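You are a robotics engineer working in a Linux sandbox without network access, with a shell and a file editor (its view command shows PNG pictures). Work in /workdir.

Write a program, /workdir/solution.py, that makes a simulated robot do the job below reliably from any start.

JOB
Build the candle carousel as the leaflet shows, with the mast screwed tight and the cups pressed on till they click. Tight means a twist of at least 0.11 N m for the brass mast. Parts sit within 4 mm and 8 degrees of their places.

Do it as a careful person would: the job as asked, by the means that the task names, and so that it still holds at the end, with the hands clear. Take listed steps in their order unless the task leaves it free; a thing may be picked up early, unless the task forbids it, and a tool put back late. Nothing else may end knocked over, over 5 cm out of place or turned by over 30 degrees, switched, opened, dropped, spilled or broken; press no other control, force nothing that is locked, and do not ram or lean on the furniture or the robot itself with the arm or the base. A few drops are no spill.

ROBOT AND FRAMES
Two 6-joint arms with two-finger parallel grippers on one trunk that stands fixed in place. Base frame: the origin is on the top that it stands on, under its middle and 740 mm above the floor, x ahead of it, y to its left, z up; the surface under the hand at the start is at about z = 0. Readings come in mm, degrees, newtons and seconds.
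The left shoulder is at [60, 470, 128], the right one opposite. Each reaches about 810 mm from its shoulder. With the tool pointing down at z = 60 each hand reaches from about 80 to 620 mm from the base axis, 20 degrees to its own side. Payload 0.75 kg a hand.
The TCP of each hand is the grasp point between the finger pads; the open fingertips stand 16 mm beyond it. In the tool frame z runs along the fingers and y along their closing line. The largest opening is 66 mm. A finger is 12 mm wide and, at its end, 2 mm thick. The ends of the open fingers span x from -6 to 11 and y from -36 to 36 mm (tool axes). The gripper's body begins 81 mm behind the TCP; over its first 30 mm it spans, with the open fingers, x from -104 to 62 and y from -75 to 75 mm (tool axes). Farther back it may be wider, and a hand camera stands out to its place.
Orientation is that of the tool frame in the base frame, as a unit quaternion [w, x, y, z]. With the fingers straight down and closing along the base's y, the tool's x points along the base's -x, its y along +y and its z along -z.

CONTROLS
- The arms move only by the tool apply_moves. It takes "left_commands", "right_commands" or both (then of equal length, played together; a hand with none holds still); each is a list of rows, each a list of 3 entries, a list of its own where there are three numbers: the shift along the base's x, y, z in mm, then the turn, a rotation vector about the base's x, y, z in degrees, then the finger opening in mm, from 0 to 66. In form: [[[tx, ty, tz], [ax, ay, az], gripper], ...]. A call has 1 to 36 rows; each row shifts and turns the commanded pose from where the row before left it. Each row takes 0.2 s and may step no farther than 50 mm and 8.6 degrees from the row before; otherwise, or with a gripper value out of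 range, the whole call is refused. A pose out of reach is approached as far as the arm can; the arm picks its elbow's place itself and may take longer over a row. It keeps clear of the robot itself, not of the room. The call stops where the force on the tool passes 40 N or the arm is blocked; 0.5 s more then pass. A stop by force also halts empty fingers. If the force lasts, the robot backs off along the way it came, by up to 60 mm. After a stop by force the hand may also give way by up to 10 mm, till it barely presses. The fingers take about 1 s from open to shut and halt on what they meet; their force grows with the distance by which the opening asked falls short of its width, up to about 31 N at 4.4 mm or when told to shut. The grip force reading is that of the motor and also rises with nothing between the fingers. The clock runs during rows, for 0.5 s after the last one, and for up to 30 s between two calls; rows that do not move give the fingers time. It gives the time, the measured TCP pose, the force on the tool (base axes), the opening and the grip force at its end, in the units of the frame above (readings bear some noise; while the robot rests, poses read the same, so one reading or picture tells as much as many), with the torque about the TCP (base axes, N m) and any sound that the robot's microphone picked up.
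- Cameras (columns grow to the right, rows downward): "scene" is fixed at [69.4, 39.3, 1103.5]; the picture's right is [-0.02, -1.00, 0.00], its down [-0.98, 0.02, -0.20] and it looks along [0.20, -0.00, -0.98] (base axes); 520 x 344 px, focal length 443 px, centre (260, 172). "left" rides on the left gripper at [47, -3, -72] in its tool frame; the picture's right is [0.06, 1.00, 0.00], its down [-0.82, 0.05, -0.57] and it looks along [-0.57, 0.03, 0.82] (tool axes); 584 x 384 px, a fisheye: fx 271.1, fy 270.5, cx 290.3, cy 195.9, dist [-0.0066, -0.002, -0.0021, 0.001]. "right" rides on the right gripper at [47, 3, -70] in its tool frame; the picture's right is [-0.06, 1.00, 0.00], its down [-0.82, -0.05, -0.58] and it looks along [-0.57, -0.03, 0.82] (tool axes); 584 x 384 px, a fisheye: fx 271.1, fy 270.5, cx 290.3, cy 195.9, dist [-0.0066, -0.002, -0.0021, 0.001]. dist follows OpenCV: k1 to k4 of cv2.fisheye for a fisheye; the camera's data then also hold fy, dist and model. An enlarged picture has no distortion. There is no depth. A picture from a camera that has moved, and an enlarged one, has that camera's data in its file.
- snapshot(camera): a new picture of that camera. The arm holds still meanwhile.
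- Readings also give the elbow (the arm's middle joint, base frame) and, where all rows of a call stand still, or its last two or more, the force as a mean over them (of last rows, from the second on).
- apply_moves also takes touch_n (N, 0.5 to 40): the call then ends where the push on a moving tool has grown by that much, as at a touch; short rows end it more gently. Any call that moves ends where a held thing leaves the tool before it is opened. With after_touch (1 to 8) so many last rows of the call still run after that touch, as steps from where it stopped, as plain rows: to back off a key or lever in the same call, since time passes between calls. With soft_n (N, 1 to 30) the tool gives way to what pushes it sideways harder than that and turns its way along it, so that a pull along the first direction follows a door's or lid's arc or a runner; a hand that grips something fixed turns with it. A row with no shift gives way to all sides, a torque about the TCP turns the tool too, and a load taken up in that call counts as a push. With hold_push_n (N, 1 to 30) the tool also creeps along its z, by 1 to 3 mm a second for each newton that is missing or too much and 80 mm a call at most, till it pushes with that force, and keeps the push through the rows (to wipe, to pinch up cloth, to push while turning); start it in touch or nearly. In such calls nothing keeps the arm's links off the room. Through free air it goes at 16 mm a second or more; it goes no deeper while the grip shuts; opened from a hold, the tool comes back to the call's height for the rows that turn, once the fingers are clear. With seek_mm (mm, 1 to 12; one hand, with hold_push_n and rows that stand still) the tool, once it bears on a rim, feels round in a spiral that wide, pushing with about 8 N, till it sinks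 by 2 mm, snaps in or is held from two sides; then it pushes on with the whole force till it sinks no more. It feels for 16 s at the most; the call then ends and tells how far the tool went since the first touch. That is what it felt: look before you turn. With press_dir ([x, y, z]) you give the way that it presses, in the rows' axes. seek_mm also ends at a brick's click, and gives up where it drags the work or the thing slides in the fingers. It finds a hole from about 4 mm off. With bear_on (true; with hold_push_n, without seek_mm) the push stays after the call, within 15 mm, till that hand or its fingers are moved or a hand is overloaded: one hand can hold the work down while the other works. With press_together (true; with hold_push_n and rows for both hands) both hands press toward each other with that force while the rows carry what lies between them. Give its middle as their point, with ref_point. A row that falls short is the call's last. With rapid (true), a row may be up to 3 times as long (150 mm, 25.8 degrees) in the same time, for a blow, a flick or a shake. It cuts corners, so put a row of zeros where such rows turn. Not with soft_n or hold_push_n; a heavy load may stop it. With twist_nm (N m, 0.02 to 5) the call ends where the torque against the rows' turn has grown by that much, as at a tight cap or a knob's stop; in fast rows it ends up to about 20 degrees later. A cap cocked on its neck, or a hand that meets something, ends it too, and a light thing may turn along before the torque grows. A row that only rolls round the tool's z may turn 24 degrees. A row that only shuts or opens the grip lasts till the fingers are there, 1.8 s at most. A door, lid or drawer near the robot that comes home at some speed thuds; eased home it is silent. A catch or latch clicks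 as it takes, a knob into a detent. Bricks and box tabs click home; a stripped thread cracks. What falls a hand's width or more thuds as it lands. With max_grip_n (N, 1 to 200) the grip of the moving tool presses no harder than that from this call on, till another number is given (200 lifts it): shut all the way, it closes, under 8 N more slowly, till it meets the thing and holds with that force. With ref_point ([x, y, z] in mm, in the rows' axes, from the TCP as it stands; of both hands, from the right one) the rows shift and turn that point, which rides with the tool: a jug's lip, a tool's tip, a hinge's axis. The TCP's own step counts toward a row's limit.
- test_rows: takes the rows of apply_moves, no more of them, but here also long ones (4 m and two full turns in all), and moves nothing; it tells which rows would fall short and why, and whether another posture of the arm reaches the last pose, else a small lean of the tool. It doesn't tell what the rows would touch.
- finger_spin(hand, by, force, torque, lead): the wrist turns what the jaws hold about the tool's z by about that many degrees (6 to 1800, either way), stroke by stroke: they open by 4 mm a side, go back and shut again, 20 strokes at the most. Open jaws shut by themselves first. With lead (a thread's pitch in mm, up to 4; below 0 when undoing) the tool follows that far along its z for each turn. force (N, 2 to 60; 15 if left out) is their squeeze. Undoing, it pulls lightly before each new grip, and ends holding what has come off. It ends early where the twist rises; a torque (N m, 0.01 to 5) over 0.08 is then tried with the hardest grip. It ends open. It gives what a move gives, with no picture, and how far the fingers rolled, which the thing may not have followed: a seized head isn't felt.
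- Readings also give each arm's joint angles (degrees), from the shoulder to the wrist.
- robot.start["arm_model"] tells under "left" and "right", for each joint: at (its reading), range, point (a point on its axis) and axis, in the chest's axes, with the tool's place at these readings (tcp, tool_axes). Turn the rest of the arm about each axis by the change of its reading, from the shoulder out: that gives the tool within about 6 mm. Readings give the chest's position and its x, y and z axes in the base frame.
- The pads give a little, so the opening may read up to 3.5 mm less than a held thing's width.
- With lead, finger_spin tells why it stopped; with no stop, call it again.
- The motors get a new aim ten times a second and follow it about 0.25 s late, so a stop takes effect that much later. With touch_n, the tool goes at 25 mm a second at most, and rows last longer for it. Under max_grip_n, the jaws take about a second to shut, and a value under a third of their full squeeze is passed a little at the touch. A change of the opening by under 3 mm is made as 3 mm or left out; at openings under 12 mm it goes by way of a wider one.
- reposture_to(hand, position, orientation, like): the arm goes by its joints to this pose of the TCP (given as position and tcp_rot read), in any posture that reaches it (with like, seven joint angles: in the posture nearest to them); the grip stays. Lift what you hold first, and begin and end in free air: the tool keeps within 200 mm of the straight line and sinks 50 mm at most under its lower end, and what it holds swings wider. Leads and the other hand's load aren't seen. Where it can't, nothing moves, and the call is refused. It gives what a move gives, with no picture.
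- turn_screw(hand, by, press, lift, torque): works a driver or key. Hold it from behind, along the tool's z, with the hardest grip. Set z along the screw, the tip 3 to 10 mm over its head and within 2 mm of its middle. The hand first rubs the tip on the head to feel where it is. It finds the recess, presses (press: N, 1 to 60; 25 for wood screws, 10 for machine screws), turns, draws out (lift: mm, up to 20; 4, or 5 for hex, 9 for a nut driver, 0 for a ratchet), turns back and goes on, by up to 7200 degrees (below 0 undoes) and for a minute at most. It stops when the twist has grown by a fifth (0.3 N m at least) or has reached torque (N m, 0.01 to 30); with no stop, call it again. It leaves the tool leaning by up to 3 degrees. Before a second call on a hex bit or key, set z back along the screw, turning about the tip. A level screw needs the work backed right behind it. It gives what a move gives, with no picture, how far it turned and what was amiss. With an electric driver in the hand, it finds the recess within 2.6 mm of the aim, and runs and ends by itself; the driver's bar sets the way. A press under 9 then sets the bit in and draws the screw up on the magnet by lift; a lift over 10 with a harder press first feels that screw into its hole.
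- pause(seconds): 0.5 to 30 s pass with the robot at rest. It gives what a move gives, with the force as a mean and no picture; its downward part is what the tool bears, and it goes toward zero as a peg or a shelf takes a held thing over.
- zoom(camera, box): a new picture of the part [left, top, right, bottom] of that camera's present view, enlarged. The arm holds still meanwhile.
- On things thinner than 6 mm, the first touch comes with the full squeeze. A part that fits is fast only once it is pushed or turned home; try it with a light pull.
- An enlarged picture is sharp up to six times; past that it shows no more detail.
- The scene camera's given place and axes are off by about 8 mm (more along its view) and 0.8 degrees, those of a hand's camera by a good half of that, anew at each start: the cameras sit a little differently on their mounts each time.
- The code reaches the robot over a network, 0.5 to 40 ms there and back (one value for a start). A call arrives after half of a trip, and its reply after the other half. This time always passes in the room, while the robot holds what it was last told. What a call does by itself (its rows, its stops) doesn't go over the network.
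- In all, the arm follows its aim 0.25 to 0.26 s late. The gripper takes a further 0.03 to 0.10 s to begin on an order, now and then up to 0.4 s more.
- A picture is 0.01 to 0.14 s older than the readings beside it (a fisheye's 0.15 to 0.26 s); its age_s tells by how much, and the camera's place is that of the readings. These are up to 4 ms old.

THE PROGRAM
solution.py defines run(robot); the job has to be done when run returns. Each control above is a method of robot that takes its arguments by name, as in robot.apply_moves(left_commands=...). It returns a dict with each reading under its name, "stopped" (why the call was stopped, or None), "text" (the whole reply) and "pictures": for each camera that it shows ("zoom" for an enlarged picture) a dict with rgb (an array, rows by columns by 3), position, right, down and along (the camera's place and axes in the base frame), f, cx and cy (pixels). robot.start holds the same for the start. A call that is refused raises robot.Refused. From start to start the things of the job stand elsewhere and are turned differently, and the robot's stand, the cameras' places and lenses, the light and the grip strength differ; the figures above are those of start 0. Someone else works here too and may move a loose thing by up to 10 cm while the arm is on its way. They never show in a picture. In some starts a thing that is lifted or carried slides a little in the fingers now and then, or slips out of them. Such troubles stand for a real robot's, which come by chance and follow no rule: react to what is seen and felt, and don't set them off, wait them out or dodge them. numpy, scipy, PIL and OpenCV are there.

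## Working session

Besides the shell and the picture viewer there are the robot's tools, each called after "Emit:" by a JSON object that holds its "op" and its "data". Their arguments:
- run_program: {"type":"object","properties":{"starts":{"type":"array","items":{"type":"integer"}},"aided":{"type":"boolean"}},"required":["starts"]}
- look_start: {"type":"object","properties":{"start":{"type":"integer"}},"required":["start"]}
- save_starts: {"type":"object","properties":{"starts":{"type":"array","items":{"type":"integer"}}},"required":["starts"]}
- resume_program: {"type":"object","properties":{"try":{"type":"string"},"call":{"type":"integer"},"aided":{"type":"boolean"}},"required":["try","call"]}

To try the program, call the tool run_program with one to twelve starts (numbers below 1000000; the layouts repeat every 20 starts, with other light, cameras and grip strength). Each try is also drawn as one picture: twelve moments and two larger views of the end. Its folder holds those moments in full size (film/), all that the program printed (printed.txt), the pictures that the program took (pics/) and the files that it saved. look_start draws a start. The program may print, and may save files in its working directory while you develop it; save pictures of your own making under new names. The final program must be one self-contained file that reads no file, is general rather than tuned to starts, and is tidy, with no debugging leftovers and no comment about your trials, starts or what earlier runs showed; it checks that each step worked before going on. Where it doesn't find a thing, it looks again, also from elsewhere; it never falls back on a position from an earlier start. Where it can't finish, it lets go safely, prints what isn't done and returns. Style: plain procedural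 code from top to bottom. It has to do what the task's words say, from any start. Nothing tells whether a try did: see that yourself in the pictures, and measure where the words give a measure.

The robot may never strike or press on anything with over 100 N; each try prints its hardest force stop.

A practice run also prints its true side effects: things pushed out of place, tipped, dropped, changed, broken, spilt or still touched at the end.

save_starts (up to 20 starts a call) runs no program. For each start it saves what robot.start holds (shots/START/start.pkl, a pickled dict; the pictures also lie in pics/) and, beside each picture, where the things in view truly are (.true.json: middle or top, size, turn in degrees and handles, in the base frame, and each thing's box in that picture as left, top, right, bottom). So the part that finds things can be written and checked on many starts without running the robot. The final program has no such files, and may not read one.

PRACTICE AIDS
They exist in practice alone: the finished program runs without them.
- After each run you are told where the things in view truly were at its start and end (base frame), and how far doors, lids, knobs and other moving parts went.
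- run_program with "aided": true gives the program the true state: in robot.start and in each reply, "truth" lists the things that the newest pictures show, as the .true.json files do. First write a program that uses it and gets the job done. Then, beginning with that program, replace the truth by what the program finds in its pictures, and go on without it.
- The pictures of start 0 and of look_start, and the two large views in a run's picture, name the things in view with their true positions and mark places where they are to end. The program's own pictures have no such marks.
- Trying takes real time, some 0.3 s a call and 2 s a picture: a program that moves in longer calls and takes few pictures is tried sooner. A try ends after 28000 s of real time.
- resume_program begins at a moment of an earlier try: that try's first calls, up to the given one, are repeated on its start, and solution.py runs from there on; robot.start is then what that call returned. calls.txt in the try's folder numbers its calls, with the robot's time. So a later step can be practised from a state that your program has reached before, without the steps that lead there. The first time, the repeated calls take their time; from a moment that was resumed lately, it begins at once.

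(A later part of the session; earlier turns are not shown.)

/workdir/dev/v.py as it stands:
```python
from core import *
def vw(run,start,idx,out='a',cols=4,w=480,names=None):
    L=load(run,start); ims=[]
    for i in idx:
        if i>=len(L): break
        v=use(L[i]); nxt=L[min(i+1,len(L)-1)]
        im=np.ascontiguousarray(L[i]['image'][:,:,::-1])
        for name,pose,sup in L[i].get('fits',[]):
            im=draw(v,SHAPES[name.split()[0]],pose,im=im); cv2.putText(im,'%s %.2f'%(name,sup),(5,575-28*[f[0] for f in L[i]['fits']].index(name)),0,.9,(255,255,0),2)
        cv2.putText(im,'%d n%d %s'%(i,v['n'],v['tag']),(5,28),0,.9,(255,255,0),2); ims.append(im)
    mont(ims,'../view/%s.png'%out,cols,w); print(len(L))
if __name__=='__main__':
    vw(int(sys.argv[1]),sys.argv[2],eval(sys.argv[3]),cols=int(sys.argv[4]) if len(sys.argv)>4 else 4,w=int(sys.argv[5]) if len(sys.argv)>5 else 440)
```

View /workdir/runs/029_start7/film.png

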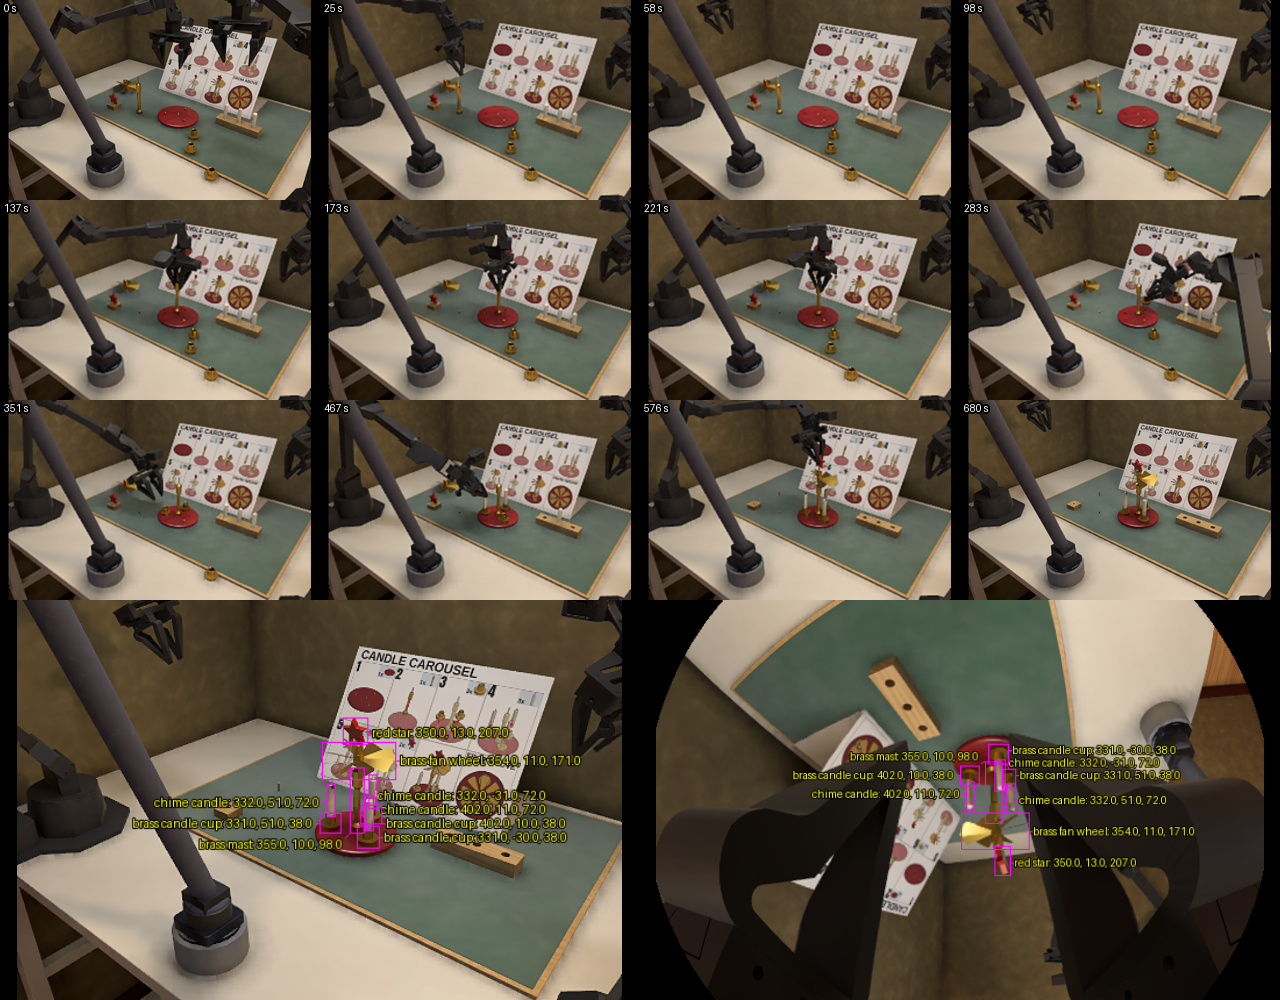

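```bash
cd /workdir && sed -n '/< survey/,$p' runs/029_start2/log.txt | cut -c1-170 | grep -v "^ *[0-9]* *[<>] \(let_go\|fetch\)" | sed 's/  */ /g'
```

```text
 59 < survey ()
 59 > mount (mast base [ 0. 0. 14.4])
 59 > pick (left mast 0 -180)
 62 sight #23 mast 0.74 d[1.7 1.4 0.3] tilt 0.5 at [296.3 196. 7.6] [295, 195, 84] y-90 t0 z9
 70 sight #24 mast 0.76 d[-0.4 0.4 -0.3] tilt 0.5 at [295.9 196.4 7.3] [295, 195, 84] y-90 t0 z9
 73 sight_load #25 0.75 d[-1.9 1. 0.2] turn 1.0 tilt 0.9 open 18.1 [295, 194, 84] y-90 t1 z9
 75 sight_load #26 0.76 d[ 1.9 -1.3 -0.4] turn 1.5 tilt 1.1 open 18.1 [294, 196, 129] y-90 t1 z53
 75 < pick True
 75 > insert (left base [ 0. 0. 14.4] 0)
 78 sight_load #27 0.79 d[ 0. -0. 0.] turn 0.1 tilt 0.2 open 18.1 [357, 59, 134] y-89 t0 z59
 79 sight #28 base 0.83 d[0. 0.6 0.4] tilt 0.0 at [357.2 61.5 7.4] [355, 60, 21] y-90 t0 z9
 82 sight_load #29 0.80 d[ 0. -0. 0.] turn 0.0 tilt 0.2 open 18.1 [355, 59, 114] y-90 t1 z39
 83 sight #30 base 0.81 d[ 0.1 -0.2 0.2] tilt 0.0 at [357.2 61.3 7.7] [355, 60, 21] y-90 t0 z9
 88 hover at [-0.5 -0. 11.4] tilt [0.3 0.1] calls 5
 89 above at [-1. -0.2 3.6] tilt [-0. -0.]
 90 sight_load #31 0.83 d[-0.1 0. 0.1] turn 0.1 tilt 0.0 open 18.1 [355, 60, 102] y-89 t0 z27
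 90 above at [-1. -0.2 3.7] tilt [ 0. -0.]
 90 < insert [357.2 61.3 22.1 0. 0. 0.4]
 90 > screw_tight (left)
 91 push F3 at [-0.6 -0.4 3.7] tilt [-0.2 0.2] [6.1, -9.7, 3.4]
 92 roll j5 150 twist 0.060 open 18.1 tcp [357.1 60.5 133.5] [354, 60, 21] y-91 t0 z9 [354, 60, 102] y-115 t0 z27
 93 push F0 at [-1.4 -0.7 3.5] tilt [-0.2 0.3] [7.1, -9.6, 0.7]
 95 roll j5 -150 twist 0.028 open 34.0 tcp [357. 59.4 134.6] [354, 60, 21] y-91 t0 z9 [354, 60, 102] y-115 t0 z27
 96 sight #32 mast 0.78 d[0.5 0.7 0.3] tilt 0.2 at [356.4 61.3 25.9] [354, 60, 102] y-115 t0 z27
 101 push F3 at [-1.4 2.2 3.9] tilt [ 0.2 -0.3] [2.7, -3.5, -0.1]
 102 roll j5 150 twist 0.046 open 18.5 tcp [348.5 60.3 132.5] [347, 60, 21] y-97 t1 z8 [348, 59, 102] y-53 t1 z26
 103 push F0 at [-10.9 2.8 4. ] tilt [ 0.9 -1.5] [0.7, 0.5, -1.0]
 105 roll j5 -150 twist 0.032 open 33.7 tcp [348.8 59.8 134.8] [347, 60, 21] y-97 t0 z9 [347, 60, 101] y-53 t0 z26
 106 sight #33 mast 0.79 d[ 3.7 -2.5 -1.6] tilt 0.5 at [350.1 61.6 24.5] [347, 60, 101] y-53 t0 z26
 114 push F3 at [-7.7 -1.4 2.7] tilt [-0.1 0.2] [-4.3, 6.0, -0.1]
 115 roll j5 150 twist 0.001 open 18.5 tcp [349.7 60.5 132.1] [347, 60, 21] y-97 t0 z9 [347, 60, 100] y7 t0 z25
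 116 push F0 at [-5.7 1.7 2.3] tilt [-1. -1.4] [-0.8, 2.2, -1.7]
 118 roll j5 -150 twist 0.016 open 34.4 tcp [351. 59.3 134.4] [347, 60, 21] y-97 t0 z9 [347, 60, 100] y6 t0 z25
 119 sight #34 mast 0.80 d[-1.5 -1.4 -0.3] tilt 0.4 at [350. 61.6 24.1] [347, 60, 100] y6 t0 z25
 127 push F3 at [-7.5 0.8 2.1] tilt [-0.1 -0.1] [1.4, -1.7, 1.1]
 128 roll j5 150 twist 0.026 open 18.5 tcp [344.6 59.6 131.3] [343, 59, 21] y-101 t1 z8 [343, 59, 100] y69 t1 z25
 129 push F0 at [-11.6 1.5 1.9] tilt [-0.4 -1.7] [-1.9, 2.5, -0.1]
 131 roll j5 -150 twist -0.003 open 34.4 tcp [345.5 57.8 132.4] [343, 60, 21] y-101 t0 z9 [343, 60, 100] y69 t0 z25
 132 sight #35 mast 0.79 d[ 0. -1.9 -0.9] tilt 0.4 at [345.7 60.9 23.1] [343, 60, 100] y69 t0 z25
 140 push F3 at [-12.5 -3.1 0.1] tilt [-0.1 0.4] [-1.0, 3.9, 0.8]
 141 roll j5 150 twist 0.035 open 18.5 tcp [346.1 59.6 130.3] [343, 59, 21] y-101 t0 z9 [343, 59, 99] y127 t0 z24
 142 push F0 at [-9.1 1. -0.3] tilt [-1.3 -1.9] [2.4, -3.8, 0.1]
 144 roll j5 -150 twist -0.046 open 33.7 tcp [345.5 57.7 130. ] [343, 59, 21] y-101 t0 z9 [343, 59, 99] y127 t0 z24
 145 sight #36 mast 0.80 d[-2.5 -1.4 0.8] tilt 0.3 at [345.6 60.9 22.5] [343, 59, 99] y127 t0 z24
 153 push F3 at [-12.3 -1.5 0.2] tilt [0.2 0.2] [-5.2, 7.4, 0.4]
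 154 !! apply_moves ['stopped in row 20 (left hand): the torque grew by the amount asked; the commanded pose is now the measured one']
 154 roll j5 63 twist -0.058 open 18.9 tcp [346.2 61.2 129.7] [343, 59, 21] y-101 t0 z9 [343, 59, 98] y-76 t0 z23
 156 push F5 at [-13.1 7.8 0.6] tilt [ 1.2 -4.3] [-4.8, 8.4, -0.5]
 157 roll j5 66 twist 0.116 open 18.1 tcp [346.3 61.2 129.7] [343, 59, 21] y-101 t0 z9 [343, 59, 98] y-77 t0 z23
 158 roll j5 69 twist 0.116 open 18.1 tcp [346.3 61.2 129.7] [343, 59, 21] y-101 t0 z9 [343, 59, 98] y-80 t0 z23
 159 roll j5 72 twist 0.190 open 18.1 tcp [346.4 61.2 129.7] [343, 59, 21] y-101 t0 z9 [343, 59, 98] y-83 t0 z23
 160 roll j5 75 twist 0.203 open 18.1 tcp [346.4 61.1 129.7] [343, 59, 21] y-101 t0 z9 [343, 59, 98] y-86 t0 z23
 160 < screw_tight True
 161 push F0 at [-12.8 7.7 0.6] tilt [ 1. -4.3] [-5.7, 7.9, -5.0]
 163 > sits (left mast base [ 0. 0. 14.4] 0)
 164 > inspect_base (left)
 168 < inspect_base None
 169 sight #38 mast 0.81 d[ 0.3 -0.6 -1.2] tilt 0.3 at [345.1 59.5 20.9] [343, 60, 98] y-86 t0 z23
 169 < sits True
 169 < mount mast
 169 > mount (cup base [47.1 0. 14.2])
 169 > pick (left cup 1 50 -120)
 172 sight #39 cup 1 0.82 d[ 1.1 0.7 -4.3] tilt 0.8 at [197.5 40.4 6.5] [195, 40, 24] y-4 t0 z9
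 178 sight #40 cup 1 0.81 d[-0. 0.1 0.4] tilt 0.7 at [197.5 40.4 6.8] [195, 40, 24] y-4 t0 z9
 181 sight_load #41 0.79 d[ 0.3 0.6 -0.2] turn 0.4 tilt 0.6 open 17.4 [196, 39, 24] y-5 t0 z9
 183 sight_load #42 0.73 d[-0.1 -0.1 -0. ] turn 0.0 tilt 0.8 open 17.4 [194, 41, 67] y-5 t1 z53
 183 < pick True
 183 > insert (left base [47.1 0. 14.2] 0)
 187 sight_load #43 0.78 d[0.1 0.1 0. ] turn 0.1 tilt 0.2 open 17.4 [391, 51, 70] y-16 t0 z55
 188 sight #44 base 0.82 d[0.1 0.4 0.3] tilt 0.1 at [345. 60.5 8. ] [343, 60, 21] y-101 t0 z9
 191 sight_load #45 0.80 d[-0. 0. -0.] turn 0.0 tilt 0.2 open 17.4 [390, 51, 57] y-16 t0 z43
 192 sight #46 base 0.82 d[-0.1 -0. -0.1] tilt 0.0 at [344.8 60.5 7.9] [343, 60, 21] y-101 t0 z9
 193 hover at [ 0.3 0. 10.4] tilt [-0.1 0.2] calls 1
 194 above at [-0.1 -0.4 1.3] tilt [-0.2 0. ]
 195 sight_load #47 0.78 d[-0. -0. 0.] turn 0.1 tilt 0.2 open 17.4 [389, 51, 39] y-16 t0 z24
 195 above at [-0.1 -0.5 1.3] tilt [-0.1 0.1]
 195 < insert [391.2 52.2 22.1 0. 0. -10.2]
 195 > press_home (left [391.2 52.2 22.1 0. 0. -10.2])
 196 push F8 at [-0.1 -0.5 1.2] tilt [-0.1 0.1] [1.7, 0.7, 8.0]
 196 above at [-0.1 -0.5 1.2] tilt [-0.1 0.1]
 197 push F14 at [-0. -0.4 1.1] tilt [-0.1 -0.2] [-7.7, 5.9, 13.0]
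 197 above at [-0. -0.4 1.1] tilt [-0.1 -0.2]
 198 !! apply_moves ['heard: snap']
 198 push F19 at [0.2 0.3 0.2] tilt [-0.4 -0.4] [-5.9, 5.9, 17.6]
 198 < press_home True
 199 push F0 at [0.2 0.3 0.4] tilt [-0.3 -0.3] [-1.9, 1.5, -0.5]
 201 > sits (left cup 1 base [47.1 0. 14.2] 0)
 203 sight #48 base 0.87 d[ 0.1 -0.2 0. ] tilt 0.0 at [344.9 60.3 7.9] [343, 60, 21] y-101 t0 z9
 204 sight #49 cup 1 0.80 d[0.2 0. 0.1] tilt 0.4 at [391.5 52.2 22.3] [389, 51, 38] y-16 t0 z23
 204 < sits True
 204 < mount cup 1
 204 > mount (cup base [-23.5 40.8 14.2])
 204 > pick (left cup 2 40 -90)
 207 sight #50 cup 2 0.79 d[0.7 1.1 1.7] tilt 0.3 at [384.3 190.1 7.8] [383, 188, 24] y155 t0 z9
 212 sight #51 cup 2 0.78 d[-0.3 0.1 0.2] tilt 0.5 at [384. 190.2 8.1] [383, 188, 24] y155 t0 z9
 215 sight_load #52 0.75 d[0.8 0.9 0.3] turn 0.4 tilt 0.3 open 17.4 [385, 188, 24] y157 t0 z9
 217 sight_load #53 0.69 d[-0. -0.1 -0.1] turn 0.1 tilt 0.3 open 17.4 [383, 188, 69] y156 t0 z55
 217 < pick True
 217 > insert (left base [-23.5 40.8 14.2] 0)
 220 sight_load #54 0.76 d[ 0. 0. -0.1] turn 0.2 tilt 0.6 open 17.4 [326, 105, 73] y146 t0 z58
 221 sight #55 base 0.88 d[ 0.8 0.6 -0.6] tilt 0.1 at [345.7 60.9 7.3] [343, 60, 21] y-101 t0 z9
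 224 sight_load #56 0.75 d[-0. 0. 0.] turn 0.1 tilt 0.4 open 17.4 [329, 103, 57] y146 t1 z42
 225 sight #57 base 0.87 d[-0. -0.3 0.1] tilt 0.0 at [345.6 60.6 7.4] [343, 60, 21] y-101 t0 z9
 230 hover at [-0.6 0.1 9.2] tilt [0.7 0.1] calls 5
 231 above at [ 1. -1.5 5. ] tilt [0.3 0.5]
 232 above at [-0.1 -2.4 1.4] tilt [-0.4 0.1]
 233 sight_load #58 0.76 d[-0.1 2.5 0.4] turn 6.2 tilt 6.1 open 17.4 [327, 102, 39] y151 t7 z22
 233 above at [-0.1 0.1 1.8] tilt [-0.3 -6.1]
 233 < insert [329.3 104.8 21.6 0. 0. -9.8]
 233 > press_home (left [329.3 104.8 21.6 0. 0. -9.8])
 234 push F8 at [-0. 0.1 1.8] tilt [-0.3 -6. ] [-1.6, 3.0, 6.9]
 234 above at [-0. 0.1 1.8] tilt [-0.3 -6. ]
 235 push F14 at [0. 0. 1.8] tilt [-0.3 -6. ] [-2.1, 1.5, 9.2]
 235 above at [0. 0. 1.8] tilt [-0.3 -6. ]
 236 push F19 at [-0.1 0.1 1.7] tilt [-0.3 -6. ] [-0.5, 3.0, 14.8]
 236 above at [-0.1 0.1 1.7] tilt [-0.3 -6. ]
 237 push F24 at [-0.1 0.3 1.5] tilt [-0.3 -6. ] [-0.8, 2.8, 18.7]
 237 above at [-0.1 0.3 1.5] tilt [-0.3 -6. ]
 238 !! apply_moves ['heard: snap']
 238 push F29 at [-0.3 2.1 -0.8] tilt [-0.4 -6.5] [-1.0, 3.0, 23.3]
 238 < press_home True
 239 push F0 at [-0.3 2.2 -0.7] tilt [-0.4 -6.7] [-3.9, 3.0, -2.1]
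 241 > sits (left cup 2 base [-23.5 40.8 14.2] 0)
 243 sight #59 base 0.95 d[-0.1 0.2 -0.5] tilt 0.0 at [345.5 60.8 6.9] [343, 60, 21] y-101 t0 z9
 244 sight #60 cup 2 0.80 d[-0.1 -0. 0.4] tilt 0.3 at [329.4 105.1 21.5] [327, 104, 38] y151 t0 z23
 244 < sits True
 244 < mount cup 2
 244 > mount (cup base [-23.6 -40.8 14.2])
 244 > pick (right cup 3 40 -15)
 249 sight #61 cup 3 0.86 d[-2.5 -1.1 -1.2] tilt 0.9 at [ 235.4 -254.2 7.8] [234, -254, 24] y171 t0 z9
 254 sight #62 cup 3 0.85 d[-0.3 -0.2 0.4] tilt 0.8 at [ 235.2 -254.4 8.3] [234, -254, 24] y171 t0 z9
 257 sight_load #63 0.85 d[ 0. -0.5 1. ] turn 0.3 tilt 0.8 open 17.4 [234, -255, 24] y170 t0 z9
 259 sight_load #64 0.81 d[-0. 0. 0.] turn 0.1 tilt 1.0 open 17.4 [235, -256, 71] y170 t0 z56
 259 < pick True
 259 > insert (right base [-23.6 -40.8 14.2] 45)
 262 sight_load #65 0.83 d[ 0. -0. -0.] turn 0.0 tilt 1.0 open 17.4 [313, 23, 63] y-155 t1 z49
 263 sight #66 base 0.80 d[ 0. -1.3 1.1] tilt 0.1 at [345.6 59.5 8. ] [343, 60, 21] y-101 t0 z9
 266 sight_load #67 0.83 d[-0. -0. 0.] turn 0.0 tilt 0.4 open 17.4 [312, 24, 57] y-155 t1 z42
 267 sight #68 base 0.82 d[ 0.1 -0.3 0.1] tilt 0.1 at [345.7 59.2 8.2] [343, 60, 21] y-101 t0 z9
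 268 hover at [-0.4 -0.1 9.9] tilt [ 0.1 -0.2] calls 1
 269 above at [-0.2 0. 1.2] tilt [ 0.1 -0.1]
 270 sight_load #69 0.80 d[0. 0. 0.] turn 0.1 tilt 0.2 open 17.4 [312, 23, 39] y-155 t1 z24
 270 above at [-0.1 0.1 1.2] tilt [ 0. -0.2]
 270 < insert [315.2 23.3 22.4 0. 0. 34.7]
 270 > press_home (right [315.2 23.3 22.4 0. 0. 34.7])
 271 push F8 at [-0.2 -0. 1.1] tilt [ 0. -0.3] [-1.2, -6.2, 4.4]
 271 above at [-0.2 -0. 1.1] tilt [ 0. -0.3]
 272 push F14 at [-0.5 0.1 1. ] tilt [ 0.3 -0.3] [-1.0, -4.0, 11.0]
 272 above at [-0.5 0.1 1. ] tilt [ 0.3 -0.3]
 273 push F19 at [-0.5 0.3 0.8] tilt [ 0.3 -0.2] [-1.5, -7.1, 14.8]
 273 above at [-0.5 0.3 0.8] tilt [ 0.3 -0.2]
 274 !! apply_moves ['heard: snap']
 274 push F24 at [-0.3 0.1 0.2] tilt [ 0.4 -0.1] [1.5, 0.2, 18.2]
 274 < press_home True
 275 push F0 at [-0.2 0.1 0.2] tilt [0.5 0.1] [0.0, -4.2, -1.7]
 277 > sits (right cup 3 base [-23.6 -40.8 14.2] 45)
 279 sight #70 base 0.93 d[-0.3 0.1 -0.3] tilt 0.0 at [345.4 59.3 7.9] [343, 59, 21] y-101 t0 z9
 280 sight #71 cup 3 0.87 d[0. 0. 0.4] tilt 0.5 at [314.9 23.4 22.4] [312, 24, 38] y-155 t0 z23
 280 < sits True
 280 < mount cup 3
 280 > mount (candle cup 2 [ 0. 0. 11.])
 280 > pick (left candle 2 40 -75)
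 284 sight #72 candle 2 0.75 d[4.7 1. 0.7] tilt 0.7 at [429.4 -88.4 13.7] [425, -90, 53] y-90 t0 z15
 289 sight #73 candle 2 0.78 d[ 0.1 -0.4 0.4] tilt 0.6 at [429.5 -88.8 14.1] [425, -90, 53] y-90 t0 z15
 292 sight_load #74 0.78 d[-0.4 0.9 0.5] turn 0.5 tilt 1.0 open 11.5 [425, -90, 53] y-90 t0 z15
 294 sight_load #75 0.80 d[ 0.4 -1.4 0.1] turn 1.7 tilt 1.0 open 11.5 [424, -89, 90] y-90 t1 z52
 294 < pick True
 294 > insert (left cup 2 [ 0. 0. 11.] 0)
 297 sight_load #76 0.78 d[-0.1 0.2 0.2] turn 0.4 tilt 0.9 open 11.5 [331, 102, 126] y-99 t1 z88
 298 sight #77 cup 2 0.86 d[ 0.2 1.5 -0.7] tilt 0.1 at [329.7 105.1 21.3] [327, 104, 38] y151 t0 z23
 301 sight_load #78 0.72 d[-0.1 0.1 0.1] turn 0.2 tilt 0.3 open 11.5 [328, 104, 100] y-100 t0 z62
 302 sight #79 cup 2 0.78 d[-0.1 -0.4 0.1] tilt 0.1 at [329.6 104.7 21.4] [327, 104, 38] y151 t0 z23
 304 hover at [-0.4 0.3 19.6] tilt [0.2 0. ] calls 2
 305 above at [ 0.2 0.7 10.8] tilt [ 0. -0.1]
 306 sight_load #80 0.77 d[-0.3 2.3 -0.1] turn 1.9 tilt 1.9 open 11.5 [328, 105, 82] y-100 t0 z45
 306 above at [-0.2 2.9 10.7] tilt [ 0.1 -1.9]
 306 < insert [329.6 104.7 32.4 0. 0. -10.3]
 308 push F3 at [ 0.9 -0.1 0.4] tilt [0.2 0. ] [0.6, -1.0, 1.4]
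 309 push F0 at [1. 0.6 0.4] tilt [ 0.2 -0.2] [-1.0, 2.4, -1.8]
 311 > sits (left candle 2 cup 2 [ 0. 0. 11.] 0)
 313 sight #81 cup 2 0.78 d[-0.1 0.6 0.1] tilt 0.1 at [329.5 105.3 21.6] [327, 104, 38] y151 t0 z23
 314 sight #82 candle 2 0.87 d[0.2 1.1 0.7] tilt 0.6 at [329.6 106.5 33.3] [327, 104, 72] y-100 t0 z34
 314 < sits True
 314 < mount candle 2
 314 > mount (candle cup 1 [ 0. 0. 11.])
 314 > pick (right candle 3 50 120)
 318 sight #83 candle 3 0.88 d[0.1 0.3 0. ] tilt 0.8 at [ 426.3 -188.6 13.1] [425, -190, 53] y-90 t0 z15
 327 sight #84 candle 3 0.94 d[0.1 0. 0.4] tilt 1.3 at [ 426.4 -188.6 13.5] [425, -190, 53] y-90 t0 z15
 330 sight_load #85 0.93 d[ 0.2 0.1 -0.4] turn 0.2 tilt 1.5 open 11.5 [426, -190, 53] y-90 t0 z15
 332 sight_load #86 0.86 d[ 0.5 -1. -0. ] turn 0.4 tilt 1.2 open 11.5 [425, -190, 94] y-90 t0 z57
 332 < pick True
 332 > insert (right cup 1 [ 0. 0. 11.] 0)
 335 sight_load #87 0.90 d[ 0.2 -0. -0. ] turn 0.3 tilt 0.4 open 11.5 [384, 53, 119] y-100 t1 z82
 336 sight #88 cup 1 0.78 d[ 1.2 -1.4 -0.1] tilt 0.0 at [392.9 51.1 21.5] [389, 51, 38] y-16 t0 z23
 339 sight_load #89 0.89 d[-0. 0. 0.] turn 0.0 tilt 0.5 open 11.5 [393, 51, 101] y-100 t1 z64
 340 sight #90 cup 1 0.90 d[ 0. -0.7 0.4] tilt 0.2 at [392.9 50.4 21.9] [389, 51, 38] y-16 t0 z23
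 347 hover at [-0.7 -0. 20.2] tilt [ 0.1 -0.3] calls 7
 348 above at [-0.6 0.8 13.1] tilt [0.2 0. ]
 349 sight_load #91 0.88 d[ 0.3 -0.9 -0. ] turn 0.8 tilt 0.7 open 11.5 [389, 51, 84] y-100 t1 z47
 349 above at [-0.2 -0.1 13.1] tilt [-0.1 0.7]
 349 < insert [392.9 50.4 32.9 0. 0. -10.3]
 351 push F3 at [0.4 0.1 0.4] tilt [-0. 0.3] [-8.8, -8.2, -0.1]
 352 push F0 at [0.3 0.1 1.9] tilt [0.1 0.5] [-8.3, -6.5, -1.7]
 354 > sits (right candle 3 cup 1 [ 0. 0. 11.] 0)
 356 sight #92 cup 1 0.85 d[-0.3 -0.1 -0.1] tilt 0.2 at [392.6 50.3 21.8] [389, 51, 38] y-16 t0 z23
 357 sight #93 candle 3 0.84 d[ 0.3 0.4 -0.1] tilt 0.2 at [392.9 50.7 32.7] [390, 51, 72] y-99 t0 z34
 357 < sits True
 357 < mount candle 3
 357 > mount (candle cup 3 [ 0. 0. 11.])
 357 > pick (right candle 1 20 60)
 360 sight #94 candle 1 0.92 d[ 1. -0.8 -0.2] tilt 0.2 at [ 427.2 -140.3 12.9] [425, -140, 53] y-90 t0 z15
 365 sight #95 candle 1 0.89 d[0.3 0.3 0.1] tilt 0.2 at [ 427.5 -140. 13. ] [425, -140, 53] y-90 t0 z15
 368 sight_load #96 0.85 d[-2.6 -3. -0.9] turn 1.1 tilt 0.6 open 11.5 [425, -140, 53] y-90 t0 z15
 370 sight_load #97 0.91 d[ 2.5 2.4 -0. ] turn 3.5 tilt 2.3 open 11.5 [424, -141, 95] y-91 t2 z57
 370 < pick True
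 370 > insert (right cup 3 [ 0. 0. 11.] 0)
 373 sight_load #98 0.89 d[-0.2 -0.1 0.3] turn 0.2 tilt 0.3 open 11.5 [312, 22, 118] y-102 t0 z81
 374 sight #99 cup 3 0.91 d[-0.7 0.4 0.8] tilt 0.3 at [315.2 23.2 22.6] [312, 24, 38] y-155 t0 z23
 377 sight_load #100 0.88 d[ 0. -0. 0.] turn 0.1 tilt 0.5 open 11.5 [312, 25, 101] y-102 t0 z64
 378 sight #101 cup 3 0.90 d[ 0.2 0.1 -0. ] tilt 0.2 at [315.4 23.3 22.5] [312, 24, 38] y-155 t0 z23
 381 hover at [ 0. -0.3 18.9] tilt [0.1 0.1] calls 3
 382 above at [ 0.3 0.9 10.5] tilt [0.1 0.2]
 383 sight_load #102 0.93 d[-0.4 -0.5 -0.3] turn 1.0 tilt 1.2 open 11.5 [313, 24, 82] y-102 t0 z44
 383 above at [-0.1 0.4 10.1] tilt [0.7 0.9]
 383 < insert [315.4 23.3 33.5 0. 0. -10.3]
 385 push F3 at [-0.5 -0.6 -0.2] tilt [-0.2 -0. ] [-1.0, -3.7, -0.2]
 386 push F0 at [-0.5 -0.3 0.7] tilt [-0.2 -0. ] [1.4, 2.6, 1.4]
 388 > sits (right candle 1 cup 3 [ 0. 0. 11.] 0)
 390 sight #103 cup 3 0.90 d[-0.1 0.1 -0.1] tilt 0.2 at [315.4 23.5 22.4] [312, 24, 38] y-155 t0 z23
 391 sight #104 candle 1 0.95 d[-0.2 -0.2 0.1] tilt 0.4 at [315.1 23.2 33.6] [312, 24, 72] y-102 t0 z34
 391 < sits True
 391 < mount candle 1
 391 > mount (fan mast [ 0. 0. 128.])
 391 > pick (left fan 20 -90)
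 395 sight #105 fan 0.78 d[ 47.9 -14.1 0.5] tilt 0.3 at [477.1 358.3 8.8] [478, 355, 29] y83 t0 z9
 404 sight #106 fan 0.71 d[ 0.4 -0.3 -0.2] tilt 0.4 at [477.4 358. 8.6] [478, 355, 29] y83 t0 z9
 407 sight_load #107 0.70 d[ 0.3 0.2 -0.3] turn 0.7 tilt 0.6 open 17.0 [478, 355, 29] y83 t1 z8
 409 sight_load #108 0.74 d[-0. -0. -0.1] turn 0.1 tilt 0.6 open 17.0 [478, 356, 71] y83 t0 z50
 409 < pick True
 409 > insert (left mast [ 0. 0. 128.] 0)
 412 sight_load #109 0.74 d[-0.1 -0. -0.1] turn 0.5 tilt 0.2 open 17.0 [342, 58, 223] y34 t0 z202
 413 sight #110 mast 0.00 d[0. 0. 0.] tilt 0.0 at [345.8 59.4 22.6] [343, 59, 98] y-86 t0 z23
 416 sight_load #111 0.73 d[0. 0. 0.1] turn 0.1 tilt 0.3 open 17.0 [346, 59, 204] y34 t1 z183
 417 sight #112 mast 0.42 d[-8.4 5.8 -0.2] tilt 0.1 at [337.4 65.1 22.5] [343, 59, 98] y-86 t0 z23
 423 hover at [ 0.4 -0.3 25.7] tilt [-0.1 0.3] calls 6
 424 above at [ 2.1 -0.4 21.4] tilt [-1.2 0.9]
 425 above at [ 1.9 -0.4 21.4] tilt [-1. 1.1]
 426 above at [ 1.8 -0.4 21.3] tilt [-1. 1.3]
 427 push F0 at [ 1.9 -0.4 21.5] tilt [-1.1 1.3] [-2.9, 2.1, -2.8]
 430 sight_load #113 0.72 d[-0. -0. -0.] turn 0.2 tilt 0.4 open 17.0 [336, 65, 202] y35 t1 z182
 431 sight #114 mast 0.83 d[ 7.3 -4.3 0.4] tilt 0.1 at [344.8 60.9 22.8] [343, 59, 98] y-86 t0 z23
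 433 hover at [ 0.4 -0.3 24. ] tilt [0.2 0. ] calls 2
 434 above at [ 0.5 -0.7 11.6] tilt [0.2 0.2]
 435 sight_load #115 0.75 d[-0. 0. -0.] turn 0.1 tilt 0.4 open 17.0 [343, 60, 184] y34 t1 z162
 435 above at [ 0.5 -0.7 11.5] tilt [0.3 0.3]
 435 < insert [344.8 60.9 150.8 0. 0. -10.3]
 437 push F3 at [ 0.4 -0.2 1. ] tilt [-0. -0.2] [-3.7, 3.2, -3.0]
 438 push F0 at [ 0.4 -0.3 0.9] tilt [-0.1 -0.2] [-2.0, 1.6, -3.4]
 440 > sits (left fan mast [ 0. 0. 128.] 0)
 442 sight #116 mast 0.83 d[ 0.5 -0.7 -0.3] tilt 0.0 at [345.3 60.1 22.5] [343, 59, 98] y-86 t0 z23
 443 sight #117 fan 0.75 d[-0.1 0.3 -0.6] tilt 0.6 at [345.2 60.4 150. ] [343, 60, 171] y34 t0 z151
 443 < sits True
 443 < mount fan
 443 > mount (star fan [ 0. 0. 26.])
 443 > pick (left star 10 -90)
 446 sight #118 star 0.80 d[ 1.4 0. -0.4] tilt 0.1 at [264.9 299.6 10.7] [265, 300, 43] y-90 t0 z13
 452 sight #119 star 0.63 d[-0.2 0.2 0.3] tilt 0.1 at [264.8 299.9 11. ] [265, 300, 43] y-90 t0 z13
 455 sight_load #120 0.74 d[-0.3 0.2 0.7] turn 0.2 tilt 0.3 open 8.9 [264, 300, 43] y-90 t0 z13
 457 sight_load #121 0.65 d[ 0.2 -0.3 0. ] turn 0.9 tilt 0.9 open 9.2 [263, 301, 88] y-90 t1 z58
 457 < pick True
 457 > insert (left fan [ 0. 0. 26.] 0)
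 460 sight_load #122 0.67 d[0.3 0.3 0.7] turn 0.2 tilt 0.3 open 9.2 [346, 61, 247] y-100 t0 z217
 461 sight #123 fan 0.71 d[-0.1 -0.3 -0. ] tilt 0.4 at [345.1 60.1 150. ] [343, 60, 171] y34 t0 z151
 464 sight_load #124 0.66 d[ 0.1 -0.1 -0.1] turn 0.1 tilt 0.2 open 9.2 [342, 60, 230] y-101 t0 z199
 465 sight #125 fan 0.71 d[-0.2 0.1 0.1] tilt 0.4 at [344.9 60.2 150.1] [343, 60, 171] y34 t0 z151
 468 hover at [ 0.1 0.1 15.9] tilt [-0.2 -0.2] calls 3
 469 above at [ 0.5 -0.6 6.7] tilt [ 0.1 -0. ]
 470 sight_load #126 0.66 d[-0. -0.1 0. ] turn 0.1 tilt 0.2 open 9.2 [344, 60, 214] y-101 t0 z184
 470 above at [ 0.5 -0.7 6.8] tilt [0.2 0.1]
 470 < insert [344.8 60.1 176.1 0. 0. -10.3]
 472 push F3 at [ 0.4 -0.3 -0.6] tilt [0.1 0.2] [2.3, -3.6, 2.9]
 473 push F0 at [ 0.4 -0.4 -0.6] tilt [0.1 0.2] [-0.6, 0.1, -0.7]
 475 > sits (left star fan [ 0. 0. 26.] 0)
 477 sight #127 fan 0.76 d[ 0.4 -0.3 0.1] tilt 0.9 at [345.3 59.9 150.2] [343, 60, 171] y34 t1 z150
 478 sight #128 star 0.78 d[-0.1 -0. -1.2] tilt 0.2 at [345.1 60.3 174.9] [343, 61, 207] y-101 t1 z177
 478 < sits True
 478 < mount star
 479 end: real 703 clock 575.0
```

```bash
cd /workdir && ls runs/029_start3 runs/029_start3/film | head -40; du -sh runs/029_start3 runs; df -h /workdir | tail -1; for s in 3 7 12; do echo == $s; grep -n "!!\|FAILED\|find_again\|inspect \|set_down\|> pick\|hover\|< sits False" runs/029_start$s/log.txt | grep -v "snap\|torque grew" | cut -d: -f2 | sed 's/  */ /g' | awk '/hover/{h++; next} {if(h)printf "   [%d hovers]\n",h; h=0; print}' | cut -c1-150; done
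```

```text
runs/029_start3:
calls.txt
film
film.png
log.pkl
log.txt
pics
printed.txt
solution.py
states.pkl

runs/029_start3/film:
00_0s.png
01_23s.png
02_51s.png
03_77s.png
04_115s.png
05_147s.png
06_199s.png
07_256s.png
08_320s.png
09_397s.png
10_490s.png
11_596s.png
134M	runs/029_start3
1.9G	runs
/dev/vda        252G  3.5G   78G   5% /
== 3
 71 > pick (left mast 0 -180)
   [1 hovers]
 178 > pick (left cup 3 50 -105)
   [1 hovers]
 219 > pick (right cup 1 40 15)
   [1 hovers]
 263 > pick (right cup 2 50 75)
   [1 hovers]
 305 > pick (right candle 1 50 120)
   [1 hovers]
 338 > pick (left candle 3 50 -45)
   [1 hovers]
 381 > pick (right candle 2 20 60)
   [1 hovers]
 422 > pick (left fan 20 -60)
   [1 hovers]
 459 > pick (left star 30 -90)
== 7
 74 > pick (left mast 0 -180)
   [1 hovers]
 168 > pick (right cup 3 50 120)
   [1 hovers]
 209 > pick (left cup 1 40 -45)
   [1 hovers]
 251 > pick (right cup 2 40 -165)
   [1 hovers]
 292 > pick (right candle 2 50 120)
   [1 hovers]
 326 > pick (left candle 1 50 -45)
   [1 hovers]
 360 > pick (right candle 3 20 60)
   [1 hovers]
 394 > pick (left fan 30 -90)
   [1 hovers]
 432 > pick (left star 30 -90)
   [1 hovers]
 466 > inspect (star 10 (3 3 4 4 4 10))
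 469 < inspect ([360.9 3.6 178.1 -11.7 -2.1 -2.9] 0.65)
 469 < sits False
 469 > pick (left star 30 -90)
   [1 hovers]
 511 > inspect (star 10 (3 3 4 4 4 10))
 514 < inspect ([360.5 4. 178. -11.2 -2.8 -2.5] 0.65)
 514 < sits False
 514 > pick (left star 30 -90)
== 12
 74 > pick (left mast 0 -180)
   [1 hovers]
 174 > pick (right cup 3 50 135)
   [1 hovers]
 216 > pick (right cup 2 40 30)
   [1 hovers]
 255 > pick (right cup 1 50 0)
   [1 hovers]
 300 > pick (left candle 2 50 -45)
   [1 hovers]
 338 > pick (right candle 1 40 120)
   [1 hovers]
 374 > pick (right candle 3 20 60)
   [1 hovers]
 413 > pick (left fan 20 -75)
   [1 hovers]
 449 > pick (left star 20 90)
```

```bash
cd /workdir && sed -n '/> mount (fan/,$p' runs/029_start7/log.txt | cut -c1-170 | sed 's/  */ /g' | grep -v "let_go\|fetch"; for s in 3 12; do echo == $s;  tail -14 runs/029_start$s/log.txt | sed 's/  */ /g'; done
```

```text
 394 > mount (fan mast [ 0. 0. 128.])
 394 > pick (left fan 30 -90)
 398 sight #110 fan 0.75 d[-0.4 1.1 -0.4] tilt 0.2 at [431.3 333.8 9.2] [419, 341, 29] y121 t0 z9
 405 sight #111 fan 0.79 d[ 0.3 -0.6 -0.3] tilt 0.2 at [431.5 333.2 8.8] [419, 341, 29] y121 t0 z9
 408 sight_load #112 0.77 d[0.5 0.2 0.4] turn 0.7 tilt 0.6 open 17.0 [420, 342, 29] y121 t1 z9
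 410 sight_load #113 0.79 d[-0. -0. -0.] turn 0.2 tilt 1.2 open 17.0 [416, 342, 74] y121 t1 z53
 410 < pick True
 410 > insert (left mast [ 0. 0. 128.] 0)
 413 sight_load #114 0.73 d[0. 0. 0.] turn 0.2 tilt 0.3 open 17.0 [353, 9, 219] y91 t0 z199
 414 sight #115 mast 0.00 d[0. 0. 0.] tilt 0.0 at [360.4 3.2 23.9] [355, 10, 98] y-81 t0 z23
 417 sight_load #116 0.78 d[ 0. -0. -0.] turn 0.0 tilt 0.3 open 17.0 [357, 10, 203] y90 t0 z183
 418 sight #117 mast 0.00 d[0. 0. 0.] tilt 0.0 at [360.4 3.2 23.9] [355, 10, 98] y-81 t0 z23
 421 hover at [ 0. 0.5 23.9] tilt [ 0.2 -0.2] calls 3
 422 above at [-0.1 -0.8 17.8] tilt [0. 0.6]
 423 above at [ 0.3 0.7 14.6] tilt [-0.2 0.2]
 424 sight_load #118 0.77 d[-0. -0. -0.] turn 0.1 tilt 0.3 open 17.0 [355, 11, 186] y90 t0 z166
 424 above at [ 0.2 0.7 14.6] tilt [-0.2 0.1]
 424 < insert [360.4 3.2 151.9 0. 0. -1.1]
 426 push F3 at [-1.1 -0.2 1.6] tilt [-0.5 0.3] [1.4, -1.5, 2.7]
 427 push F0 at [-0.2 -0.4 0.1] tilt [-0.6 0.5] [5.6, -5.6, 1.3]
 429 > sits (left fan mast [ 0. 0. 128.] 0)
 431 sight #119 mast 0.82 d[-0.2 0.4 -0.3] tilt 0.0 at [360.2 3.6 23.6] [355, 10, 98] y-81 t0 z23
 432 sight #120 fan 0.78 d[-0.1 -0.4 0.1] tilt 0.2 at [360. 3.2 151.7] [355, 10, 171] y90 t0 z151
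 432 < sits True
 432 < mount fan
 432 > mount (star fan [ 0. 0. 26.])
 432 > pick (left star 30 -90)
 435 sight #121 star 0.88 d[-0.5 0. 0.6] tilt 0.5 at [275.2 245.5 13.6] [265, 250, 43] y-90 t0 z13
 440 sight #122 star 0.81 d[-0. 0.6 -0.1] tilt 1.0 at [275.2 246.1 13.5] [265, 250, 43] y-90 t0 z13
 443 sight_load #123 0.78 d[0.1 1.4 0.8] turn 0.6 tilt 1.4 open 9.2 [264, 250, 43] y-89 t0 z13
 445 sight_load #124 0.71 d[ 0.4 -2.8 0.6] turn 3.8 tilt 2.7 open 9.2 [263, 250, 89] y-90 t2 z58
 445 < pick True
 445 > insert (left fan [ 0. 0. 26.] 0)
 448 sight_load #125 0.70 d[-0.2 -0.6 -0.8] turn 1.0 tilt 0.7 open 9.2 [356, 11, 242] y-89 t1 z211
 449 sight #126 fan 0.79 d[ 0.3 -0.2 -0.1] tilt 0.1 at [360.3 3. 151.6] [355, 10, 171] y90 t0 z151
 452 sight_load #127 0.71 d[-0. 0.6 0.7] turn 1.0 tilt 1.0 open 9.2 [354, 9, 237] y-90 t1 z207
 453 sight #128 fan 0.78 d[-0.2 0. -0.2] tilt 0.1 at [360.1 3. 151.4] [355, 10, 171] y90 t0 z151
 456 hover at [-0. -0.3 16.3] tilt [0.5 0.1] calls 3
 457 above at [2.2 0.2 7.6] tilt [-0.2 0.1]
 458 sight_load #129 0.69 d[ 0.1 -1.2 -0.7] turn 2.0 tilt 2.2 open 9.2 [357, 11, 214] y-90 t0 z184
 458 above at [ 2.2 -1. 6.8] tilt [-0.2 2.2]
 458 < insert [360.1 3. 177.4 0. 0. -1.1]
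 460 push F3 at [0.2 1. 0.6] tilt [-0.2 0.3] [4.1, -4.8, 3.5]
 461 push F0 at [0.3 0.9 0.8] tilt [-0.2 0.3] [0.0, -0.4, -1.4]
 463 > sits (left star fan [ 0. 0. 26.] 0)
 465 sight #130 fan 0.81 d[ 0.4 -0.3 0.4] tilt 4.9 at [360.5 2.7 151.8] [355, 11, 171] y91 t5 z145
 466 sight #131 star 0.76 d[ 0.5 2.8 -2.1] tilt 7.1 at [360.7 7.7 175.6] [354, 17, 207] y-90 t12 z173
 466 > inspect (star 10 (3 3 4 4 4 10))
 469 sight #132 star 0.65 d[ 0.8 -1.3 0.4] tilt 11.9 at [360.9 3.6 178.1] [354, 17, 207] y-90 t12 z173
 469 < inspect ([360.9 3.6 178.1 -11.7 -2.1 -2.9] 0.65)
 469 < sits False
 469 > pick (left star 30 -90)
 472 sight #133 star 0.82 d[-0.3 1.4 0.6] tilt 11.6 at [360.6 5. 178.7] [354, 17, 207] y-90 t12 z173
 481 sight #134 star 0.76 d[-0.3 -0.7 -0.5] tilt 11.6 at [360.3 4.3 178.3] [354, 17, 207] y-90 t12 z173
 484 sight_load #135 0.74 d[-0.5 0. -0.3] turn 0.4 tilt 11.5 open 9.2 [354, 17, 207] y-90 t12 z173
 486 sight_load #136 0.72 d[-0. -0.5 0.3] turn 0.7 tilt 12.0 open 9.2 [352, 21, 251] y-90 t11 z217
 486 < pick True
 486 > insert (left fan [ 0. 0. 26.] 0)
 489 sight_load #137 0.68 d[-0. -0.6 -0.7] turn 0.2 tilt 0.8 open 9.2 [354, 13, 251] y-90 t0 z220
 490 sight #138 fan 0.78 d[ 0. -0.3 -0.2] tilt 5.0 at [360.5 2.4 151.5] [355, 11, 171] y92 t5 z145
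 493 sight_load #139 0.68 d[-0. 0. -0.] turn 0.0 tilt 0.2 open 9.2 [356, 11, 233] y-90 t1 z202
 494 sight #140 fan 0.79 d[ 0.1 -0.2 -0.2] tilt 5.0 at [360.6 2.3 151.3] [355, 11, 171] y92 t5 z145
 501 hover at [-0.7 -0.4 15.9] tilt [0.2 0.1] calls 7
 502 above at [-0.2 -0.4 6.5] tilt [ 0.1 -0.1]
 503 sight_load #141 0.69 d[ 0.1 0.7 -0.2] turn 1.3 tilt 1.4 open 9.2 [355, 12, 213] y-90 t1 z183
 503 above at [-0.1 0.3 6.3] tilt [-0. -1.4]
 503 < insert [360. 4.5 177.2 0. 0. -1.1]
 505 push F3 at [0.5 0.3 0.1] tilt [-0.2 -0.1] [0.0, -1.8, 0.6]
 506 push F0 at [-0.1 0.8 0.3] tilt [ 0. -0.2] [-1.9, 1.4, -2.8]
 508 > sits (left star fan [ 0. 0. 26.] 0)
 510 sight #142 fan 0.81 d[0.4 0.5 0.5] tilt 5.1 at [361. 2.8 151.8] [355, 11, 171] y92 t5 z144
 511 sight #143 star 0.58 d[-0.2 3.5 -3.5] tilt 5.6 at [360. 8.5 174.2] [353, 17, 207] y-90 t12 z173
 511 > inspect (star 10 (3 3 4 4 4 10))
 514 sight #144 star 0.65 d[ 0.4 -1. 0.3] tilt 11.6 at [360.5 4. 178. ] [353, 17, 207] y-90 t12 z173
 514 < inspect ([360.5 4. 178. -11.2 -2.8 -2.5] 0.65)
 514 < sits False
 514 > pick (left star 30 -90)
 517 sight #145 star 0.82 d[-0.2 0.5 0.7] tilt 11.5 at [360.3 4.5 178.6] [353, 17, 207] y-90 t12 z173
 524 sight #146 star 0.80 d[-0.3 -0.4 -0.4] tilt 11.4 at [360. 4.1 178.2] [353, 17, 207] y-90 t12 z173
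 527 sight_load #147 0.77 d[-0.4 0.7 -0. ] turn 0.3 tilt 11.2 open 9.2 [352, 16, 207] y-89 t11 z173
 529 sight_load #148 0.70 d[ 0. -1.1 -0.1] turn 1.5 tilt 12.3 open 9.2 [351, 21, 249] y-89 t11 z215
 529 < pick True
 529 > insert (left fan [ 0. 0. 26.] 0)
 532 sight_load #149 0.72 d[ 0. -0.2 -0.3] turn 0.7 tilt 0.3 open 9.2 [355, 12, 252] y-90 t1 z221
 533 sight #150 fan 0.78 d[-0. -0.2 -0.4] tilt 5.4 at [361. 2.6 151.4] [354, 11, 171] y93 t5 z143
 536 sight_load #151 0.70 d[-0. 0.4 0.5] turn 0.5 tilt 0.6 open 9.2 [352, 10, 229] y-90 t1 z198
 537 sight #152 fan 0.78 d[-0.1 -0. -0.4] tilt 5.5 at [360.8 2.5 151. ] [354, 11, 171] y93 t5 z143
 544 hover at [-0.2 -0.3 16.8] tilt [0.1 0.2] calls 7
 545 above at [ 0.1 -1.4 7.9] tilt [0. 0.4]
 546 sight_load #153 0.72 d[ 0.1 0.5 -0.8] turn 1.3 tilt 0.9 open 8.8 [354, 11, 214] y-90 t0 z184
 546 above at [ 0.3 -0.9 7. ] tilt [-0.2 -0.9]
 546 < insert [359.3 4.5 176.9 0. 0. -1.1]
 548 push F3 at [-0.7 -0.1 1. ] tilt [ 0.2 -0.3] [-4.5, 3.3, -2.4]
 549 push F0 at [-0.9 -0.3 2.1] tilt [ 0.3 -0.2] [-4.7, 5.5, -4.9]
 551 > sits (left star fan [ 0. 0. 26.] 0)
 553 sight #154 fan 0.76 d[0.1 0.8 0.5] tilt 4.6 at [360.9 3.3 151.5] [354, 11, 171] y93 t5 z144
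 554 sight #155 star 0.56 d[ 2.5 -1.9 -0.9] tilt 0.5 at [361.6 2.5 176.6] [350, 13, 207] y-90 t11 z174
 554 < sits True
 554 < mount star
 555 end: real 803 clock 680.1
== 3
 489 above at [0.6 1.1 5.4] tilt [ 0.1 -0.4]
 490 sight_load #128 0.74 d[-0. 1.4 -0.1] turn 1.8 tilt 2.2 open 9.2 [353, 11, 212] y-92 t1 z182
 490 above at [0.6 2.5 5.3] tilt [ 0.2 -2.2]
 490 < insert [353.1 9.8 177.2 0. 0. -2.6]
 492 push F3 at [-0.2 0.5 0.3] tilt [0.3 0.3] [-0.6, -0.6, 0.4]
 492 > let_go (left)
 493 push F0 at [-0.1 1. 0.2] tilt [0.4 0.1] [-0.3, -0.4, -1.4]
 495 < let_go None
 495 > sits (left star fan [ 0. 0. 26.] 0)
 497 sight #129 fan 0.82 d[0.3 0.8 0.5] tilt 0.6 at [353.6 10.7 151.7] [352, 10, 171] y178 t0 z151
 498 sight #130 star 0.79 d[-0.4 0.6 0.6] tilt 0.6 at [352.9 11.2 178.3] [352, 10, 207] y-92 t0 z177
 498 < sits True
 498 < mount star
 499 end: real 726 clock 595.6
== 12
 481 above at [ 0.4 -0.2 7.9] tilt [ 0.2 -0.2]
 482 sight_load #130 0.74 d[-0.1 0.6 -0.4] turn 2.2 tilt 2.3 open 9.0 [305, 10, 215] y89 t2 z185
 482 above at [0.3 0.3 7.5] tilt [ 0.3 -2.3]
 482 < insert [311.7 10.9 177.8 0. 0. 178.9]
 484 push F3 at [-0.3 -0.1 -0.6] tilt [-0. 0.3] [-2.3, 3.2, -3.5]
 484 > let_go (left)
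 485 push F0 at [-0.5 0.7 -0.4] tilt [0. 0.1] [-2.7, 5.5, -4.8]
 487 < let_go None
 487 > sits (left star fan [ 0. 0. 26.] -180)
 489 sight #131 fan 0.81 d[-0.1 0.8 0.1] tilt 0.2 at [311.7 11.7 151.8] [305, 11, 171] y-91 t0 z151
 490 sight #132 star 0.80 d[ 0. -0. -0.3] tilt 0.1 at [311.7 11.7 177.5] [305, 11, 207] y89 t0 z177
 490 < sits True
 490 < mount star
 491 end: real 731 clock 610.4
```

```bash
cd /workdir/dev && python3 v.py 29 2 "(109,110,112,114,124,125,126,128)" 4 400
```

```text
129
```

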